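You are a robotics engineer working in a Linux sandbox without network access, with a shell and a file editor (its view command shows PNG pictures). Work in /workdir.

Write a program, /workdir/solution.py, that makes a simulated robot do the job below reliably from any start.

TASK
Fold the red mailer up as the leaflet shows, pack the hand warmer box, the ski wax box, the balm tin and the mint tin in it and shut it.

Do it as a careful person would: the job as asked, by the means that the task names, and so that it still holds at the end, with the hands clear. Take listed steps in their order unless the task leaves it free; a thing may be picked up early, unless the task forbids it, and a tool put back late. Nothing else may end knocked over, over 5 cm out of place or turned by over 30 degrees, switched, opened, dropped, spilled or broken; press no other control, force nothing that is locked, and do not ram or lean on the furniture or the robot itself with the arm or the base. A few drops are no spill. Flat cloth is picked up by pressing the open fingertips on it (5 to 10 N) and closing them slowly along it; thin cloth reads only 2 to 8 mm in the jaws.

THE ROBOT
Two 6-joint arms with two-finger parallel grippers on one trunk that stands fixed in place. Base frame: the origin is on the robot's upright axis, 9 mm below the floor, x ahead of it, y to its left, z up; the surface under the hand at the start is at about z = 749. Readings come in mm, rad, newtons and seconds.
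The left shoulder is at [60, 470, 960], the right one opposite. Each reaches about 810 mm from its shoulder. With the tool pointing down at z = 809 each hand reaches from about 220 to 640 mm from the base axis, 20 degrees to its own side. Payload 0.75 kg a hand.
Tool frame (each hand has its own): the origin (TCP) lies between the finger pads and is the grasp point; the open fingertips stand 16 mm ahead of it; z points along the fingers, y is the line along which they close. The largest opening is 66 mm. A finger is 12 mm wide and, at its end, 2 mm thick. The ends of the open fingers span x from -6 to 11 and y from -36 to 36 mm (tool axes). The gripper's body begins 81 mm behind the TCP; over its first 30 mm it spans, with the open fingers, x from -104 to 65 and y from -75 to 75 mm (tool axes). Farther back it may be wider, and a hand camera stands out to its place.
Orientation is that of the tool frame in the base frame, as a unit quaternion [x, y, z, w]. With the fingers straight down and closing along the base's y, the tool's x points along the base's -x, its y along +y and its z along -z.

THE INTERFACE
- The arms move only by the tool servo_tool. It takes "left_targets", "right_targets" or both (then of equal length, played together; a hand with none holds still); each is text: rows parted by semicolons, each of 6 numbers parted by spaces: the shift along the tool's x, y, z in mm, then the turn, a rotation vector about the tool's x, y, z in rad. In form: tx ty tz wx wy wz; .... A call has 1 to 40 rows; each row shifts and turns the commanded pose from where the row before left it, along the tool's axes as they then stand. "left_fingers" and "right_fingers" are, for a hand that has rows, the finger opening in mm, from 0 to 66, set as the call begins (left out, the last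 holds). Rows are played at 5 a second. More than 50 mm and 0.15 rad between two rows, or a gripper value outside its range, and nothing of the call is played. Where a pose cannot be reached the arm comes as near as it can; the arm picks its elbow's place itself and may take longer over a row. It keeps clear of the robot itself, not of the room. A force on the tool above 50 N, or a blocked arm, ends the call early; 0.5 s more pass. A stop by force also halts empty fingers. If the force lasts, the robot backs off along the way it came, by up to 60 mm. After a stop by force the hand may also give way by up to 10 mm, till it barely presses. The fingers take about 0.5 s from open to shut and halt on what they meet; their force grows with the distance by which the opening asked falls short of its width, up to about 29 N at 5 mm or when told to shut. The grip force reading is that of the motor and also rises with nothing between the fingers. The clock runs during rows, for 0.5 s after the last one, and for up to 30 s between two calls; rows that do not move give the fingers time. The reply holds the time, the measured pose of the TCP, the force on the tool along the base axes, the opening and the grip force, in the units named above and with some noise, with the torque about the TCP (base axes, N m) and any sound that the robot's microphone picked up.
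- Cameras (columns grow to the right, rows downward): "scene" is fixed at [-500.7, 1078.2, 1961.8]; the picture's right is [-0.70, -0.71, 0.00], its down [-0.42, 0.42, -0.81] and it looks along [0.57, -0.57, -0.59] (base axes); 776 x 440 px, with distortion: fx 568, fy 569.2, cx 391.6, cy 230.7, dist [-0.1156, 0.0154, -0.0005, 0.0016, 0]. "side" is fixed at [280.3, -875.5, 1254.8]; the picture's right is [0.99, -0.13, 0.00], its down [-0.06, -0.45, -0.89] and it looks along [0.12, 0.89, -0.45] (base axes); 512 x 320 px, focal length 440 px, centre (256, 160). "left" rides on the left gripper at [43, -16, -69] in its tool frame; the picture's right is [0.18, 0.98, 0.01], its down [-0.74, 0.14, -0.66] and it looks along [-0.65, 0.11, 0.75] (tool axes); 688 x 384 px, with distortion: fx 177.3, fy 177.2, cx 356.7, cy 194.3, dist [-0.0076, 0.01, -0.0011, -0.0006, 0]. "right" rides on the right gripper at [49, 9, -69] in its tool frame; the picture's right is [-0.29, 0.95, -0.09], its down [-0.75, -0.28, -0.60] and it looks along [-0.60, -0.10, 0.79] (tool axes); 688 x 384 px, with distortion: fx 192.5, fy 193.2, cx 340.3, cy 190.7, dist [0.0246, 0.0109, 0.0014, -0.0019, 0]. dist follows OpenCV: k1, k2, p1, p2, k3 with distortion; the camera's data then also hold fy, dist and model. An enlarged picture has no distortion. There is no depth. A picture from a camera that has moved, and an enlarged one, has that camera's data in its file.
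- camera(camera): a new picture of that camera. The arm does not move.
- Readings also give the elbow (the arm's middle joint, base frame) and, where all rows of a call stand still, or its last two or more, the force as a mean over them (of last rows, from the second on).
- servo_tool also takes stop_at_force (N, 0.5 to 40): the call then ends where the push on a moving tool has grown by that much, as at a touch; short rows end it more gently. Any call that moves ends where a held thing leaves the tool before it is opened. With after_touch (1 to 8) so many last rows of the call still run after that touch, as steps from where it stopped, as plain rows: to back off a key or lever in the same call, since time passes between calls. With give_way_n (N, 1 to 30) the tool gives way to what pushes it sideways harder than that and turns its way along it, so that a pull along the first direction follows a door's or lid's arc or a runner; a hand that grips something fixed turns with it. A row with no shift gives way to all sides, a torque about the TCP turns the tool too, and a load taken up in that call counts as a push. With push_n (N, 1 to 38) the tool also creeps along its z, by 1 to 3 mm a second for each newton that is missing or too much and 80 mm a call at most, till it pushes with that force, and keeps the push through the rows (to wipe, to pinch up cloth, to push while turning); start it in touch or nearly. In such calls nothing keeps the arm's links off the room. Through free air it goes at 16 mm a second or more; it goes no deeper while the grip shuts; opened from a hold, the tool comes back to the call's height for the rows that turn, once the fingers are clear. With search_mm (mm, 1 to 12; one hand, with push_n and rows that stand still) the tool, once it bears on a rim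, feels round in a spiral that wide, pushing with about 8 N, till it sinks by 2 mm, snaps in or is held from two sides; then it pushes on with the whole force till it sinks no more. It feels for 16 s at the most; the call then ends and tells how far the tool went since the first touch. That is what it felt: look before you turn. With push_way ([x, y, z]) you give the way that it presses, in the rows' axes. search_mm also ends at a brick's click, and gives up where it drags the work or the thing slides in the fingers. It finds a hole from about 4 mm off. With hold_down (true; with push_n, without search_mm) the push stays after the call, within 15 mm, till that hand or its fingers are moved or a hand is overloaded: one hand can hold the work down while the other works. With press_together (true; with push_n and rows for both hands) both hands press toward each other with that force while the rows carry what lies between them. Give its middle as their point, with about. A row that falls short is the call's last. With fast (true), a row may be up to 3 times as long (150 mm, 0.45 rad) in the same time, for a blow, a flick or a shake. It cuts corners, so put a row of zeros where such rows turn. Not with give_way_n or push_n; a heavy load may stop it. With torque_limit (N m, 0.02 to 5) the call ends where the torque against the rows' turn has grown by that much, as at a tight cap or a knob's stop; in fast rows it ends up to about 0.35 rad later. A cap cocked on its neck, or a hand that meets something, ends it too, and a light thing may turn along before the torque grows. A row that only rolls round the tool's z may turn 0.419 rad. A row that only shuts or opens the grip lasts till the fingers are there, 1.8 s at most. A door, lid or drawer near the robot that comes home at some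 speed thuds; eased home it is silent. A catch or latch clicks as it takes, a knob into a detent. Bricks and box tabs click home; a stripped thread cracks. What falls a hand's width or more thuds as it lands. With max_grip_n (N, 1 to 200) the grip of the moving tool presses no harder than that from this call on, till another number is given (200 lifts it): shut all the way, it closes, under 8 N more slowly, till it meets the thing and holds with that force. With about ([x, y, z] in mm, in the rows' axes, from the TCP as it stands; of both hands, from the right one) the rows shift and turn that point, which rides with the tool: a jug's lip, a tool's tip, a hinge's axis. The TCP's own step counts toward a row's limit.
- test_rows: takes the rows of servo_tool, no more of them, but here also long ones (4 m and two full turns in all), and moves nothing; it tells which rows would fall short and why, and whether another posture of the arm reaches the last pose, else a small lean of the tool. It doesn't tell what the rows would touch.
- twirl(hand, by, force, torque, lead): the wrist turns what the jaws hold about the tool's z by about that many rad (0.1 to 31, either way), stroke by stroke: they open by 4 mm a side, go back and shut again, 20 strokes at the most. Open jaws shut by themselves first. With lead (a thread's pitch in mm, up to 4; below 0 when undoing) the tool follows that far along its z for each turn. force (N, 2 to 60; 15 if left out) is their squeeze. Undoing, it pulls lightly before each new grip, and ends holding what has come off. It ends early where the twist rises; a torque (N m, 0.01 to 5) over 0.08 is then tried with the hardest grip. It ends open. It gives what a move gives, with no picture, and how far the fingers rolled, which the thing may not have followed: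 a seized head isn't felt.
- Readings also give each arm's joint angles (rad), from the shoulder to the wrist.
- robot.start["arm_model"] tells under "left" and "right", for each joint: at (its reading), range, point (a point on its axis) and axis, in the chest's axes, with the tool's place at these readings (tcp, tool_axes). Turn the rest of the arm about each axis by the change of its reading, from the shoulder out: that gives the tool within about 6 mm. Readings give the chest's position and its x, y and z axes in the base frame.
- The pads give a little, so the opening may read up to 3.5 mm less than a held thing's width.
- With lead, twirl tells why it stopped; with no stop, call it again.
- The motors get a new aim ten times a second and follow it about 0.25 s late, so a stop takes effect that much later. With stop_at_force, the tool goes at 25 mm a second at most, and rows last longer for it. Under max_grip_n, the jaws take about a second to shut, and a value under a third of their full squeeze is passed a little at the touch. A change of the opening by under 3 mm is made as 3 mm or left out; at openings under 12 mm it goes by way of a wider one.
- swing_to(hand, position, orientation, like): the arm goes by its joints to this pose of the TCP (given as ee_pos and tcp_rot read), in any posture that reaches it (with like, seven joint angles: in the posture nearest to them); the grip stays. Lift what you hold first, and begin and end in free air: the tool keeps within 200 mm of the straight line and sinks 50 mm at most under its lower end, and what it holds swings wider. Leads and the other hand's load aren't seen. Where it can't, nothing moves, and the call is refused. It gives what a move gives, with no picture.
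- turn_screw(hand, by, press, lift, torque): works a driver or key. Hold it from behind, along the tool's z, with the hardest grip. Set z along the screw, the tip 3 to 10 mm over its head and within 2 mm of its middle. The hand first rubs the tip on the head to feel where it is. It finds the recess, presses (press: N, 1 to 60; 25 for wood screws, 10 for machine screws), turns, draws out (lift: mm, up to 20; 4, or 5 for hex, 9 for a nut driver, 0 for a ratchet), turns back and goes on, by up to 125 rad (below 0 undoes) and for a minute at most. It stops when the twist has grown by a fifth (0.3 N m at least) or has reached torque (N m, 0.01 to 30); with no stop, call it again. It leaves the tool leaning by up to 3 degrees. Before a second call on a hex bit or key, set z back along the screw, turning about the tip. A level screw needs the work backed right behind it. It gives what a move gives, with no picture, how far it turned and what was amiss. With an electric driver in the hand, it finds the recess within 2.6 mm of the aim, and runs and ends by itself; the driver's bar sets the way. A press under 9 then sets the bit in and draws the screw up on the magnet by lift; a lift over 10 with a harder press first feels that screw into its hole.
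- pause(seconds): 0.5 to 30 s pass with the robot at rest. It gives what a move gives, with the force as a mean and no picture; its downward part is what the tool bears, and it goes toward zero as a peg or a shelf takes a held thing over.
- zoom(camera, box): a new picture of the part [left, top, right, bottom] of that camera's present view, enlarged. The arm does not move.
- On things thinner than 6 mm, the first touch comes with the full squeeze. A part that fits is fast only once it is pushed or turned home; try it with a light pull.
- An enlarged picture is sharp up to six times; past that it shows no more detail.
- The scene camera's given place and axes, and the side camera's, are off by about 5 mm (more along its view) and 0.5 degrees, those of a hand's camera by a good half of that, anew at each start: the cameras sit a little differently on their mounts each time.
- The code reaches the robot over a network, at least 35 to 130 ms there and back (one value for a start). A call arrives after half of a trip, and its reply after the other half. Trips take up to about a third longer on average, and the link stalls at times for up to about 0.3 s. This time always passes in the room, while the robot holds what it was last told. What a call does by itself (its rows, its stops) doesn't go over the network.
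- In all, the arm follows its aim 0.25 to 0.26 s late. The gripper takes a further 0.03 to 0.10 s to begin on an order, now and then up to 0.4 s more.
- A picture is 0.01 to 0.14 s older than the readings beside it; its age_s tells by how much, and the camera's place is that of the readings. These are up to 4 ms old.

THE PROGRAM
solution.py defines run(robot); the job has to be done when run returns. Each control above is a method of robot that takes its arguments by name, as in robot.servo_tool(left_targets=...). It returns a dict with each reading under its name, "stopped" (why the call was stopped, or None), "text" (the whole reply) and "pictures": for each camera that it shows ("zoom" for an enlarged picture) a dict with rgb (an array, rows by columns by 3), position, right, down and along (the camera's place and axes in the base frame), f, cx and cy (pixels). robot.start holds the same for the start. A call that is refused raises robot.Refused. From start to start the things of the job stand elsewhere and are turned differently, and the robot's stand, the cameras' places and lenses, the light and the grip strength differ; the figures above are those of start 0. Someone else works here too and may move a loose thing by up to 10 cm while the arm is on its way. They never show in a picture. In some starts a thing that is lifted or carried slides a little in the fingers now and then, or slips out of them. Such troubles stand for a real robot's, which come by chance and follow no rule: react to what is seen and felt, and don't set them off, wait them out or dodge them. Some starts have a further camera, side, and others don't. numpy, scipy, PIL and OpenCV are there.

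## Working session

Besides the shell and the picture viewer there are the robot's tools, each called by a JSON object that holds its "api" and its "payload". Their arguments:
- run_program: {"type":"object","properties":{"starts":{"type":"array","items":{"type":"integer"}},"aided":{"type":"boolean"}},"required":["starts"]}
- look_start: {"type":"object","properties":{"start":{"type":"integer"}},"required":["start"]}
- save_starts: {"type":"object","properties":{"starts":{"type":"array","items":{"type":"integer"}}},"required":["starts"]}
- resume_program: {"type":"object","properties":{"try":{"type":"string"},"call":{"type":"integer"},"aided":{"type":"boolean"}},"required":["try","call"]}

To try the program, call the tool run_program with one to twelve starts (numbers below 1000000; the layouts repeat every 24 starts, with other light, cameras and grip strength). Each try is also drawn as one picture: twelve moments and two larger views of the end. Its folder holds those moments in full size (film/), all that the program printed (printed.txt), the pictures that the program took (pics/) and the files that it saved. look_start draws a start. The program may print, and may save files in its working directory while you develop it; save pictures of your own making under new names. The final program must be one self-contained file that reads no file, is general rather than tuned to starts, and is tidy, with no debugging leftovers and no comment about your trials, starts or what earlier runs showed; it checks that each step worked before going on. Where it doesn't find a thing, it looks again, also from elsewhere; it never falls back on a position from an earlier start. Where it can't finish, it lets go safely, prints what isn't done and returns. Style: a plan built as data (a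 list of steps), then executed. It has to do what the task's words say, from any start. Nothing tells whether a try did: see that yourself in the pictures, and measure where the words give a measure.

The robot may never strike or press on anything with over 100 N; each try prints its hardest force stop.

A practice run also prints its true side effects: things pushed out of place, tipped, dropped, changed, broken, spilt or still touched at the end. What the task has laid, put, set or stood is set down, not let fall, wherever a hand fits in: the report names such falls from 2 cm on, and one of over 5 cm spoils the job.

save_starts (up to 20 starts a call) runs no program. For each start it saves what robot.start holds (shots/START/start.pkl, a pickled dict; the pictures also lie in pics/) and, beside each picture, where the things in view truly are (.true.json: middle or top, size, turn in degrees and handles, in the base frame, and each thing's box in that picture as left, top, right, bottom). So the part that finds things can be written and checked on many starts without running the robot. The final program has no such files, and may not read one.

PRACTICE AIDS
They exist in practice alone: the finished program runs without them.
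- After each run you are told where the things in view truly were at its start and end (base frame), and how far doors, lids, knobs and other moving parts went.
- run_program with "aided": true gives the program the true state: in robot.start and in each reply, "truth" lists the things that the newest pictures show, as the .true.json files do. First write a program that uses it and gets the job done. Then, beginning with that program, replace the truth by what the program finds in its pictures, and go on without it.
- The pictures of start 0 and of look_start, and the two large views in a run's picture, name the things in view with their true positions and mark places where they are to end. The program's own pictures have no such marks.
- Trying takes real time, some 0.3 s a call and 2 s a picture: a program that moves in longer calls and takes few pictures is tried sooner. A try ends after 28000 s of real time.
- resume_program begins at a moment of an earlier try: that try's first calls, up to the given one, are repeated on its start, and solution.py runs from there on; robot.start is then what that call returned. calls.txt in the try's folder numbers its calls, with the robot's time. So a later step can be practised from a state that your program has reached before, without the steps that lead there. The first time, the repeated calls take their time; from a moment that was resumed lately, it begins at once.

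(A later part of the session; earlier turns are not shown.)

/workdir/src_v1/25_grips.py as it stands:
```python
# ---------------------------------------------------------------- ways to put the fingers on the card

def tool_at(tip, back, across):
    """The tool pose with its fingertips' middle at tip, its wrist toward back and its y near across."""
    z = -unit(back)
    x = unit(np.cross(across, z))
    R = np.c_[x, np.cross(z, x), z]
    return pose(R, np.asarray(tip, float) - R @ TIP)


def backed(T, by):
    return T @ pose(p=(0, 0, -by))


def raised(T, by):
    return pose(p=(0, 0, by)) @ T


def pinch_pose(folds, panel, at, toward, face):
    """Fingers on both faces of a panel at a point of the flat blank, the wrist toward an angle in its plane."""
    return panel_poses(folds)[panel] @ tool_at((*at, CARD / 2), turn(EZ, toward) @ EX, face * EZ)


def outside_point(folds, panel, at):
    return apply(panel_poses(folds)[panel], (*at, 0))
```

```bash
cd /workdir && wc -l src/* && cat mk.sh
```

```text
  121 src/10_kin.py
  116 src/20_model.py
   74 src/25_grips.py
  101 src/30_arms.py
  216 src/35_rig.py
  107 src/40_views.py
  277 src/45_sight.py
  213 src/50_survey.py
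   68 src/55_mover.py
  191 src/57_handler.py
  181 src/60_folds.py
  122 src/65_packer.py
   51 src/70_plan.py
 1838 total
#!/bin/bash
cd /workdir; for f in src/*.py "$@"; do cat $f; printf '\n\n'; done > solution.py; python3 -m py_compile solution.py
```

```bash
cd /workdir && cat src/20_model.py src/25_grips.py
```

```text
# ---------------------------------------------------------------- the mailer and the hands as shapes
# Mailer frame: origin on the table under the middle of the floor panel, x along the floor, y toward the lid.

CARD = 2.8


def mailer_panels():
    """name -> (parent, point on the crease, crease axis, outline on the flat blank)."""
    def both(half):
        return half + [(-x, y) for x, y in reversed(half)]

    ear = [(90, 54.3), (132.5, 54.3), (136.5, 58.5), (136.5, 91), (112, 105), (90, 106.5)]
    wing = [(82, 111.5), (90, 112.5), (98, 116.5), (106, 122), (116, 132), (125, 145), (130.7, 153), (130.7, 185),
            (82, 201.5)]
    panels = {
        "floor": (None, (0, 0), EX, both([(93.3, -51.5), (93.3, 51.5)])),
        "front": ("floor", (0, -51.5), -EX, both([(90, -108.7), (90, -51.5)])),
        "back": ("floor", (0, 51.5), EX, both([(90, 51.5), (90, 109.4)])),
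        "lid": ("back", (0, 109.4), EX, both([(82, 109.4), (82, 208.5)])),
        "tuck": ("lid", (0, 208.5), EX, both([(77.3, 208.5), (77.3, 237), (75.5, 246), (70.5, 253), (63, 258),
                                              (54.5, 259.7)])),
    }
    for tag, s in (("+", 1), ("-", -1)):
        for name, parent, x, outline in (
                ("outer", "floor", 93.3, [(93.3, -52.6), (151.3, -52.6), (151.3, 52.6), (93.3, 52.6)]),
                ("top", "outer" + tag, 151.3, [(151.3, -48.5), (158.1, -48.3), (158.1, 48.3), (151.3, 48.5)]),
                ("inner", "top" + tag, 158.1, [(158.1, -48.3), (213.2, -45.6), (213.2, 45.6), (158.1, 48.3)]),
                ("front ear", "front", 90, [(x, -y) for x, y in reversed(ear)]),
                ("back ear", "back", 90, ear),
                ("wing", "lid", 82, wing)):
            panels[name + tag] = (parent, (s * x, 0), -s * EY, [(s * u, v) for u, v in outline[::s]])
    return {name: (parent, vec(*at, CARD / 2), axis, np.array(outline, float))
            for name, (parent, at, axis, outline) in panels.items()}


PANELS = mailer_panels()
CREASES = [name for name in PANELS if name != "floor"]


def panel_poses(folds):
    """For crease angles in degrees: what carries each panel from the flat blank to its place."""
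    poses = {"floor": np.eye(4)}
    for name in CREASES:
        parent, at, axis, _ = PANELS[name]
        R = rot(axis * math.radians(folds.get(name, 0.0)))
        poses[name] = poses[parent] @ pose(R, at - R @ at)
    return poses


def inside_by(outline, points):
    """How far 2-D points lie inside a convex anticlockwise outline (below 0: outside)."""
    along = np.roll(outline, -1, 0) - outline
    inward = np.c_[-along[:, 1], along[:, 0]] / np.linalg.norm(along, axis=1)[:, None]
    return (points @ inward.T - (outline * inward).sum(1)).min(-1)


TIP = vec(2.5, 0, 15.5)


def block(xs, ys, zs):
    return np.stack(np.meshgrid(xs, ys, zs, indexing="ij"), -1).reshape(-1, 3).astype(float)


def finger_hull(s):
    sections = ((0, -5.6, 5.6, 0, 1.8), (44, -21.5, 16, 4.4, 24.5), (60, -27.5, 22, 6, 27.5), (70, -31, 26, 7, 27.7),
                (91, -22.5, 17.5, 7.3, 27.7))
    return np.array([TIP + (x, s * y, -up) for up, x0, x1, y0, y1 in sections for x in (x0, x1) for y in (y0, y1)])


# The convex pieces of a shut gripper in the tool frame, each with the way that it moves as the jaws open.
HAND = [(ConvexHull(corners), way) for corners, way in (
    (finger_hull(1), 0.5), (finger_hull(-1), -0.5),
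    (np.vstack([block((-19, 19), (-75, 75), (-75.5,)), block((-24, 24), (-75, 75), (-102,))]), 0),
    (block((-37, 19), (-22, 22), (-90, -175)), 0), (block((-30, 30), (-30, 30), (-175, -225)), 0),
    (np.vstack([block((19,), (-25, 25), (-84, -102)), block((48, 78), (-34, 34), (-70, -98))]), 0),
    (np.array([(x, y, z) for x, z in ((-116, -122), (-104, -100), (-37, -122), (-37, -138), (-75, -141))
               for y in (-23, 23)], float), 0))]


def hand_hulls(opening):
    return [hull.points + EY * way * opening for hull, way in HAND]


HAND_CORNERS = np.vstack(hand_hulls(66))


def hand_gap(T, opening, points):
    """How far each point lies outside a gripper at pose T."""
    points = apply(inv(T), points)
    return np.min([((points - EY * way * opening) @ hull.equations[:, :3].T + hull.equations[:, 3]).max(1)
                   for hull, way in HAND], 0)


def spread(outline, step):
    """Points along the rim of a panel and, more thinly, over its face."""
    rim = [a + (b - a) * s for a, b in zip(outline, np.roll(outline, -1, 0))
           for s in np.arange(0, 1, 1 / math.ceil(np.linalg.norm(b - a) / step))]
    low, high = outline.min(0), outline.max(0)
    face = np.mgrid[low[0]:high[0]:2 * step, low[1]:high[1]:2 * step].reshape(2, -1).T
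    points = np.vstack([rim, face[inside_by(outline, face) > 2]])
    return np.c_[points, np.full(len(points), CARD / 2)]


CARD_POINTS = {name: spread(panel[3], 5.0) for name, panel in PANELS.items()}
HAND_EDGES = [np.vstack([np.linspace(a, b, 2 + int(np.linalg.norm(a - b) / 25))
                         for a, b in hull.points[hull.simplices[:, :2]]] + [hull.points]) for hull, _ in HAND]


def hand_points(opening):
    return np.vstack([points + EY * way * opening for points, (_, way) in zip(HAND_EDGES, HAND)])


def card(folds, *without):
    """Points all over the mailer when it is folded so, but for some panels."""
    poses = panel_poses(folds)
    return np.vstack([NOTHING] + [apply(poses[name], CARD_POINTS[name]) for name in PANELS if name not in without])
# ---------------------------------------------------------------- ways to put the fingers on the card
# All in the mailer's frame. A side is 1 (its panels end in "+") or -1.

TAG = {1: "+", -1: "-"}
WORKER = {1: "right", -1: "left"}    # the hand on each side when the front wall faces the robot


def tool_at(tip, back, across):
    """The tool pose with its fingertips' middle at tip, its wrist toward back and its y near across."""
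    z = -unit(back)
    x = unit(np.cross(across, z))
    R = np.c_[x, np.cross(z, x), z]
    return pose(R, np.asarray(tip, float) - R @ TIP)


def tip_of(T):
    return apply(T, TIP)


def backed(T, by):
    return T @ pose(p=(0, 0, -by))


def raised(T, by):
    return pose(p=(0, 0, by)) @ T


def outside_point(folds, panel, at, off=0.0):
    return apply(panel_poses(folds)[panel], (*at, -off))


def stages(folds, key):
    """Crease angles from these on to those of a key, in small steps."""
    n = max(1, math.ceil(max(abs(angle - folds[crease]) for crease, angle in key.items()) / 9))
    return [{**folds, **{c: folds[c] + (angle - folds[c]) * (i + 1) / n for c, angle in key.items()}} for i in range(n)]


def pinch_pose(folds, panel, at, toward):
    """Fingers on both faces of a panel at a point of the flat blank, the wrist toward an angle in its plane."""
    return panel_poses(folds)[panel] @ tool_at((*at, CARD / 2), turn(EZ, toward) @ EX, EZ)


def crank_pose(flap, at, lean, angle, opening, height=0.0):
    """One fingertip on the card at a point behind a flap's crease, the other toward its edge and raised by an angle.
    The hand leans along the crease, and so stands on the fingertips' corners."""
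    axis = PANELS[flap][2]
    inward, R = np.cross(axis, EZ), turn(axis, angle)
    pivot = vec(*at, CARD + height + 2 * max(0.0, math.sin(math.radians(angle))))
    R = R @ turn(inward, lean)
    return tool_at(pivot + R @ (5.6 * np.sign(lean) * axis - inward * opening / 2), R @ EZ, R @ inward)


def scoop_pose(side, x, z, slope):
    """Fingers above and below a side strip, the wrist outward and up by slope, and leaning away from the lid."""
    R = turn(-side * EY, slope)
    return tool_at((side * x, -24, z), R @ EX * side - 0.35 * EY, R @ EZ)


def straddle(side, outer, top, inner):
    """One fingertip behind the inner wall and one behind the outer wall of a side strip: the pose and the opening."""
    folds = {"outer" + TAG[side]: outer, "top" + TAG[side]: top, "inner" + TAG[side]: inner}
    touch = outside_point(folds, "inner" + TAG[side], (side * 188, -8))
    R = turn(side * EY, min(56, 180 - outer - (top + inner) / 2))
    across, normal = R @ EX * side, panel_poses(folds)["outer" + TAG[side]][:3, 2]
    opening = (outside_point(folds, "outer" + TAG[side], (side * 120, 0)) - touch) @ normal / (across @ normal + 1e-9)
    opening = opening if 0 < opening < 55 and outer >= 80 else 55
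    skew = np.interp(outer + top + inner, (200, 260), (0, 0.45))
    return tool_at(touch + across * opening / 2, R @ EZ - skew * EY, across), opening


def wall_grip(side, height=42.0, opening=9.0, lean=0.0):
    """Fingers down both faces of a rolled side wall, the outer one on it."""
    R = turn(side * EY, lean)
    return tool_at(vec(side * 94.7, -5, height) - R @ EX * side * opening / 2, R @ EZ - 0.47 * EY, R @ EX * side)
```

```bash
cd /workdir && cat src/10_kin.py src/30_arms.py src/35_rig.py
```

```text
import collections
import contextlib
import copy
import functools
import itertools
import math
import re

import cv2
import numpy as np
from scipy.spatial import ConvexHull, cKDTree
from scipy.spatial.distance import cdist
from scipy.spatial.transform import Rotation

HANDS = ("left", "right")
SIDE = {"left": 1.0, "right": -1.0}
OTHER = {"left": "right", "right": "left"}
EX, EY, EZ = np.eye(3)
NOTHING = np.zeros((0, 3))


# ---------------------------------------------------------------- poses

def vec(*a):
    return np.array(a, float)


def unit(v):
    v = np.asarray(v, float)
    return v / np.linalg.norm(v)


def rot(w):
    """Rotation matrix of a rotation vector."""
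    return cv2.Rodrigues(np.asarray(w, float))[0]


def rotvec(R):
    return Rotation.from_matrix(R).as_rotvec()


def turn(axis, degrees):
    return rot(unit(axis) * math.radians(degrees))


def pose(R=None, p=(0, 0, 0)):
    T = np.eye(4)
    if R is not None:
        T[:3, :3] = R
    T[:3, 3] = p
    return T


def inv(T):
    return pose(T[:3, :3].T, -T[:3, :3].T @ T[:3, 3])


def apply(T, p):
    return np.asarray(p, float) @ T[:3, :3].T + T[:3, 3]


def blend(A, B, s):
    return pose(A[:3, :3] @ rot(s * rotvec(A[:3, :3].T @ B[:3, :3])), A[:3, 3] + s * (B[:3, 3] - A[:3, 3]))


def heading(T):
    return math.degrees(math.atan2(T[1, 0], T[0, 0]))


def wrap(a):
    return (a + math.pi) % (2 * math.pi) - math.pi


# ---------------------------------------------------------------- arm kinematics
# Joint angles here are those of the right arm; the left arm reads three of them with the other sign.

UPPER_ARM, FOREARM, WRIST_TO_TCP = (59.55, 300.0), 300.0, 199.8
JOINT_LOW = vec(-3.05, -1.81, 0.035, -3.05, -1.83, -3.05)
JOINT_HIGH = vec(3.05, 1.22, 3.10, 3.05, 2.19, 3.05)


def shoulder(hand):
    return vec(60, 470 * SIDE[hand], 960)


def read_joints(hand, reply):
    q = np.array(reply[hand + "_joint angles"], float)[[0, 1, 3, 4, 5, 6]]
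    s = -SIDE[hand]
    return q * vec(s, 1, 1, s, 1, s)


def links(hand, q):
    """The frames of the six joints and, last, of the tool."""
    offsets = ((0, 0, 0), (0, 0, 0), (UPPER_ARM[0], 0, UPPER_ARM[1]), (0, 0, 200), (0, 0, FOREARM - 200), (0, 0, 0))
    T, out = pose(p=shoulder(hand)), []
    for axis, angle, offset in zip((EZ, EY, EY, EZ, EY, EZ), q, offsets):
        T = T @ pose(rot(axis * angle), offset)
        out.append(T)
    return out + [T @ pose(p=(0, 0, WRIST_TO_TCP))]


def forward(hand, q):
    return links(hand, q)[-1]


def joints_for(hand, T, near=None):
    """Joint angles for a tool pose (elbow up; wrist bent down, or as near) and the reach to spare in mm."""
    w = T[:3, 3] - WRIST_TO_TCP * T[:3, 2] - shoulder(hand)
    a, b, d = math.hypot(*UPPER_ARM), FOREARM, np.linalg.norm(w)
    spare, d = a + b - d, min(max(d, 30.0), a + b - 1e-3)
    slope = math.atan2(math.hypot(w[0], w[1]), w[2])
    upper = slope - math.acos((a * a + d * d - b * b) / (2 * a * d))
    fore = slope + math.acos((b * b + d * d - a * a) / (2 * b * d))
    q0, q1 = math.atan2(w[1], w[0]), upper - math.atan2(*UPPER_ARM)
    M = (rot(EZ * q0) @ rot(EY * fore)).T @ T[:3, :3]
    q = vec(q0, q1, fore - q1, math.atan2(M[1, 2], M[0, 2]), math.acos(np.clip(M[2, 2], -1, 1)),
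            math.atan2(M[2, 1], -M[2, 0]))
    if near is not None:
        flipped = q * vec(1, 1, 1, 1, -1, 1) + vec(0, 0, 0, math.pi, 0, math.pi)
        q = min((near + wrap(a - near) for a in (q, flipped)), key=lambda a: np.abs(a - near).sum())
    return q, spare
# ---------------------------------------------------------------- moving the arms

class Trouble(Exception):
    """A step did not work."""


class NoWay(Trouble):
    """An arm cannot get somewhere; it has not moved."""


JOINT_AXES = (2, 1, 1, 2, 1, 2)
STIFFNESS = vec(55, 240, 280, 80, 120, 15) * 1e3     # of the joints, N mm / rad
MASSES = ((1, (10, 0, 200), 0.8), (2, (0, 0, 105), 0.32), (3, (0, 0, 51), 0.41), (4, (0, 0, 46), 0.115),
          (5, (-10, 0, 115), 0.6))


class Arm:
    """One arm: its readings, its command, and the errors between its readings and its true pose."""

    def __init__(self, hand, reply):
        self.hand = hand
        self.zero = np.zeros(6)      # true joint angles less the read ones
        self.shift = np.zeros(3)     # true place of the shoulder less the nominal one
        self.way = np.zeros(6)       # the way that each joint moved last
        self.read(reply)
        self.rest_here()

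    def read(self, reply):
        self.q = read_joints(self.hand, reply)
        self.width = reply[self.hand + "_gripper_width"]
        self.force = np.array(reply[self.hand + "_force"], float)

    def rest_here(self):
        self.aim, self.passed, self.order = self.q.copy(), self.q.copy(), self.q.copy()
        self.command = forward(self.hand, self.q)

    def true_pose(self, q=None):
        return pose(p=self.shift) @ forward(self.hand, (self.q if q is None else q) + self.zero)

    def readings_for(self, T, near):
        q, spare = joints_for(self.hand, pose(p=-self.shift) @ T, near + self.zero)
        return q - self.zero, spare

    def trail(self, q):
        """Reading less command: weight pulls each joint down, and friction leaves it behind."""
        frames = links(self.hand, q)
        load = np.zeros(6)
        for k, middle, mass in MASSES:
            p = apply(frames[k], middle)
            load[:k + 1] += [T[:3, a] @ np.cross(p - T[:3, 3], -EZ * mass * 9.81e-3)
                             for T, a in zip(frames[:k + 1], JOINT_AXES)]
        sag = vec(0, 0.3, 0, 0, 0, 0) + vec(0, 0.145, 0.12, 0.7, 0.4, 0) * load
        lag = vec(0.13, 0.62 + 0.075 * abs(load[1]), 0.35, 0.17, 0.2, 0.17)
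        return np.radians(sag - self.way * lag)

    def give(self, q, push):
        """How far each joint gives when the fingertips push with this force."""
        frames = links(self.hand, q + self.zero)
        tip = apply(frames[-1], TIP)
        return np.array([T[:3, a] @ np.cross(tip - T[:3, 3], push) for T, a in zip(frames, JOINT_AXES)]) / STIFFNESS

    def lead(self, aim):
        """The joint command that brings the readings to aim."""
        moving = np.abs(aim - self.passed) > 0.0012
        self.way[moving] = np.sign(aim - self.passed)[moving]
        self.passed[moving] = aim[moving]
        self.order[moving] = (aim - self.trail(aim))[moving]
        self.aim = aim
        return self.order

    def rows(self, aims, push):
        rows = []
        for aim in aims:
            step = inv(self.command) @ forward(self.hand, self.lead(aim) + self.give(aim, push))
            row = np.r_[step[:3, 3], rotvec(step[:3, :3])]
            row = np.round(row / max(1, np.linalg.norm(row[:3]) / 49.5, np.linalg.norm(row[3:]) / 0.149), 5)
            self.command = self.command @ pose(rot(row[3:]), row[:3])
            rows.append(" ".join("%.5f" % x for x in row))
        return ";".join(rows)

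    def off_platform(self, q):
        corners = apply(forward(self.hand, q), HAND_CORNERS)
        return np.maximum(corners[:, 0] - 180, corners[:, 2] - 850).min()

    def follow(self, poses, q, least=-math.inf):
        """The readings along poses from posture q on, and the least room (degrees) left to the arm's limits."""
        path, room = [], 90.0
        for T in poses:
            q, spare = self.readings_for(T, q)
            path.append(q)
            room = min(room, (spare - 3) / 1.5, np.degrees(np.minimum(q - JOINT_LOW, JOINT_HIGH - q)).min(),
                       math.degrees(abs(q[4])) * 1.2 - 6, 2 * self.off_platform(q))
            if room < least:
                break
        return path, room

    def postures(self, poses, least=-math.inf):
        """For each wrist posture at the first pose: the room left along the poses, and the joint angles."""
        q = self.readings_for(poses[0], self.aim)[0]
        starts = [np.r_[q[:3], wrap(a)] for a in (q[3:], q[3:] * (1, -1, 1) + (math.pi, 0, math.pi))]
        return [(self.follow(poses, q, least)[1], q) for q in starts]
def slide(A, B, s):
    """A pose between two tool poses, with the fingertips on the straight line."""
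    R = blend(A, B, s)[:3, :3]
    return pose(R, tip_of(A) * (1 - s) + tip_of(B) * s - R @ TIP)


def steps_between(A, B, step, swivel):
    return max(1, math.ceil(max(np.linalg.norm(tip_of(A) - tip_of(B)) / step,
                                np.linalg.norm(rotvec(A[:3, :3].T @ B[:3, :3])) / swivel)))


def filled(poses, step=25.0, swivel=0.2):
    out = [poses[0]]
    for A, B in zip(poses, poses[1:]):
        n = steps_between(A, B, step, swivel)
        out += [slide(A, B, (k + 1) / n) for k in range(n)]
    return out


ROLLS = (np.eye(4), pose(p=TIP) @ pose(turn(EZ, 180)) @ pose(p=-TIP))


class Way:
    """Tool poses for a hand to pass. scenes: for each pose, the card that it has to keep off; bears: where it
    presses, so that the table has to be under it; rolls: how the hand may face; note: for whoever made it."""

    def __init__(self, hand, poses, opening, scenes=None, bears=None, rolls=ROLLS, note=None):
        self.hand, self.opening, self.bears, self.rolls, self.note = hand, opening, bears, rolls, note
        self.poses, self.dense = np.array(poses), np.array(filled(poses))
        self.scenes = scenes or [NOTHING] * len(poses)


class Rig:
    """Both arms, and what is known of the things that they have to keep clear of."""

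    def __init__(self, robot):
        self.robot = robot
        self.arms = {hand: Arm(hand, robot.start) for hand in HANDS}
        self.table = 742.0           # height of the table top
        self.box = None              # pose of the mailer
        self.folds = dict.fromkeys(CREASES, 0.0)
        self.edge = None             # a frame on the table's near edge, x toward the table
        self.things = np.array([(500 + 0.5 * z, y, 742 + z) for y in range(-700, 701, 25) for z in range(0, 400, 25)])
        self.rolls = dict.fromkeys(HANDS, ROLLS[0])
        self.heard = ""
        self.random = np.random.default_rng(0)

    def take(self, reply):
        for arm in self.arms.values():
            arm.read(reply)
        self.heard += reply["text"]

    def wait(self, seconds=0.5):
        self.take(self.robot.pause(seconds=seconds))

    def card_points(self):
        return apply(self.box, card(self.folds))

    def on_table(self, points):
        return np.min(apply(inv(self.edge), points)[..., 0])

    def arm_line(self, hand, q):
        frames = links(hand, q + self.arms[hand].zero)
        return np.vstack([np.linspace(frames[2][:3, 3], frames[4][:3, 3], 8),
                          apply(frames[-1], [(0, 0, -165), (0, 0, -130)])])

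    def clearance(self, hand, q, opening, points, other=True, tips=True):
        """The least gap between this arm and the table, the robot's platform, the other arm and some points."""
        T, line = self.arms[hand].true_pose(q), self.arm_line(hand, q)
        corners = apply(T, np.vstack(hand_hulls(opening)[0 if tips else 2:]))
        gaps = [corners[:, 2].min() - self.table, self.arms[hand].off_platform(q) + 8]
        near = points[np.linalg.norm(points - line[-1], axis=1) < 190]
        if len(near):
            gaps += [hand_gap(T, opening, near).min() - CARD / 2, cdist(line[:8], points[::5]).min() - 40]
        if other:
            arm = self.arms[OTHER[hand]]
            U, theirs = arm.true_pose(), self.arm_line(arm.hand, arm.q)
            gaps.append(cdist(line, theirs).min() - 75)
            if gaps[-1] < 220:
                gaps += [hand_gap(T, opening, theirs).min() - 38, hand_gap(U, arm.width, line).min() - 38,
                         hand_gap(T, opening, apply(U, hand_points(arm.width))).min()]
        return min(gaps)

    def swing(self, hand, aim):
        arm = self.arms[hand]
        order = arm.lead(aim)
        T, s = forward(hand, order), -SIDE[hand]
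        try:
            reply = self.robot.swing_to(hand=hand, position=T[:3, 3].tolist(),
                                        orientation=Rotation.from_matrix(T[:3, :3]).as_quat().tolist(),
                                        like=np.insert(order * vec(s, 1, 1, s, 1, s), 2, 0).tolist())
        except self.robot.Refused as refusal:
            arm.lead(arm.q.copy())
            raise NoWay("the %s arm cannot swing there: %s" % (hand, refusal))
        arm.command = T
        self.take(reply)
        if reply["stopped"]:
            arm.rest_here()
            raise Trouble("the %s arm was stopped: %s" % (hand, reply["stopped"]))

    def travel(self, hand, goal, opening=None):
        """Swing through free air to these joint angles, by a detour where the direct way is not clear."""
        arm = self.arms[hand]
        start, width = arm.aim, max(arm.width, opening or 0)
        points = self.things if self.box is None else np.vstack([self.card_points()[::2], self.things])
        ends = [self.clearance(hand, q, width, points) for q in (start, goal)]

        def length(a, b):
            return np.linalg.norm((a - b) * vec(450, 450, 350, 200, 200, 100))

        def is_clear(route):
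            for a, b in zip(route, route[1:]):
                low = min(forward(hand, q)[2, 3] for q in (a, b)) - 40
                for q in self.random.permutation(np.linspace(a, b, 2 + int(length(a, b) / 18))):
                    need = min([22] + [gap - 3 + 0.15 * length(q, end) for gap, end in zip(ends, (start, goal))])
                    if forward(hand, q)[2, 3] < low or self.clearance(hand, q, width, points) < need:
                        return False
            return True

        def drawn_in(q, by):
            wrist = links(hand, q)[4][:3, 3] + by
            return np.r_[joints_for(hand, pose(p=wrist + WRIST_TO_TCP * EZ))[0][:3], q[3:]]

        routes = [[start, goal]]
        for k in range(240):
            by = [(self.random.normal(size=3) * 0.45 + (-0.2, 0.5 * SIDE[hand], 0.8)) * (40 + k) for _ in range(2)]
            between = start + (goal - start) * self.random.uniform(size=6)
            vias = [drawn_in(between, by[0])] if k % 2 else [drawn_in(start, by[0]), drawn_in(goal, by[k % 4 // 2])]
            if all(((q > JOINT_LOW + 0.03) & (q < JOINT_HIGH - 0.03)).all() and q[2] > 0.4 for q in vias):
                routes.append([start, *vias, goal])
        routes.sort(key=lambda route: sum(60 + length(a, b) for a, b in zip(route, route[1:])))
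        route = next(filter(is_clear, routes), None)
        if route is None:
            raise NoWay("the %s arm has no clear way" % hand)
        for q in route[1:]:
            self.swing(hand, q)
        if opening is not None and abs(opening - arm.width) > 1.5:
            self.grip(hand, opening)

    def withdraw(self, hand):
        """Take a hand up and over to its own side."""
        T = tool_at((320, SIDE[hand] * 420, self.table + 230), EZ, EY)
        if np.linalg.norm(tip_of(T) - tip_of(self.arms[hand].true_pose())) > 40:
            self.travel(hand, self.arms[hand].readings_for(T, vec(0, 0, 1.5, 0, 1.5, 0))[0])

    def play(self, aims, push=(0, 0, 0), loose=False, **options):
        """Servo along joint angles, for one hand or both. loose: it is no fault if the card leaves the fingers."""
        k, n = 0, len(next(iter(aims.values())))
        while k < n:
            rows = {hand + "_targets": self.arms[hand].rows(path[k:k + 39] + path[k:k + 39][-1:], push)
                    for hand, path in aims.items()}
            reply = self.robot.servo_tool(**rows, **options)
            self.take(reply)
            stop = reply["stopped"] or ("out of reach" if "out of reach" in reply["text"] else "")
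            if not stop:
                k += 39
                continue
            others = {hand: [self.arms[hand].aim] * n for hand in HANDS}
            for hand in HANDS:
                self.arms[hand].rest_here()
            row = re.search(r"row (\d+)", stop)
            if not (loose and "left the tool" in stop):
                raise Trouble("a move was cut short: " + stop)
            k = min(k + (max(0, int(row.group(1)) - 2) if row else 38), n - 1)
            for hand, path in {**others, **aims}.items():
                self.swing(hand, path[k])

    def move(self, poses, step=20.0, swivel=0.13, opening=None, **options):
        """Lead the fingertips through poses (hand -> list; lists of one length), step mm at most in each row."""
        ways = {hand: [self.arms[hand].true_pose(self.arms[hand].aim)] + list(way) for hand, way in poses.items()}
        aims = {hand: [self.arms[hand].aim] for hand in ways}
        for k in range(1, len(next(iter(ways.values())))):
            n = max(steps_between(way[k - 1], way[k], step, swivel) for way in ways.values())
            for hand, way in ways.items():
                path, room = self.arms[hand].follow([slide(way[k - 1], way[k], (i + 1) / n) for i in range(n)],
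                                                    aims[hand][-1])
                if room < 0:
                    raise Trouble("the %s arm cannot follow the move" % hand)
                aims[hand] += path
        if opening is not None:
            options.update({hand + "_fingers": float(np.clip(opening, 0, 66)) for hand in ways})
        self.play({hand: path[1:] for hand, path in aims.items()}, **options)

    def grip(self, hand, opening, force=200, push=(0, 0, 0)):
        self.play({hand: [self.arms[hand].aim]}, push, max_grip_n=force, **{hand + "_fingers": opening})

    def rate(self, ways, frame, least=0.0, other=False):
        """The way that suits its arm best in this frame: its merit (up to 1), the way, its roll, the first joints."""
        best = (least, None, None, None)
        for way in ways:
            arm = self.arms[way.hand]
            limit = 1 if way.bears is None else min(1, (self.on_table(apply(frame, way.bears)) - 8) / 15)
            for roll in way.rolls:
                for room, q in arm.postures(frame @ way.dense @ roll, 18 * best[0]):
                    merit = min(room / 18, limit) - 0.01 * np.abs(q - arm.aim).sum()
                    path = arm.follow(frame @ way.poses @ roll, q)[0] if merit > best[0] else []
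                    for at, scene in zip(path, way.scenes):
                        if merit > best[0]:
                            points = np.vstack([apply(frame, scene), self.things])
                            merit = min(merit, (self.clearance(way.hand, at, way.opening, points, other, False) + 5) / 10)
                    if merit > best[0]:
                        best = (merit, way, roll, q)
        return best

    def begin(self, ways, opening=None, frame=None):
        """Take a hand to the start of the best of these ways, which lie in the mailer's frame if in no other."""
        _, way, roll, q = self.rate(ways, self.box if frame is None else frame, other=True)
        if way is None:
            raise NoWay("no posture of the arm has room for this")
        self.rolls[way.hand] = roll
        self.travel(way.hand, q, way.opening if opening is None else opening)
        return way

    def work(self, poses, **options):
        """Move through poses given in the mailer's frame, with each hand facing as it began."""
        self.move({hand: [self.box @ T @ self.rolls[hand] for T in way] for hand, way in poses.items()}, **options)
```

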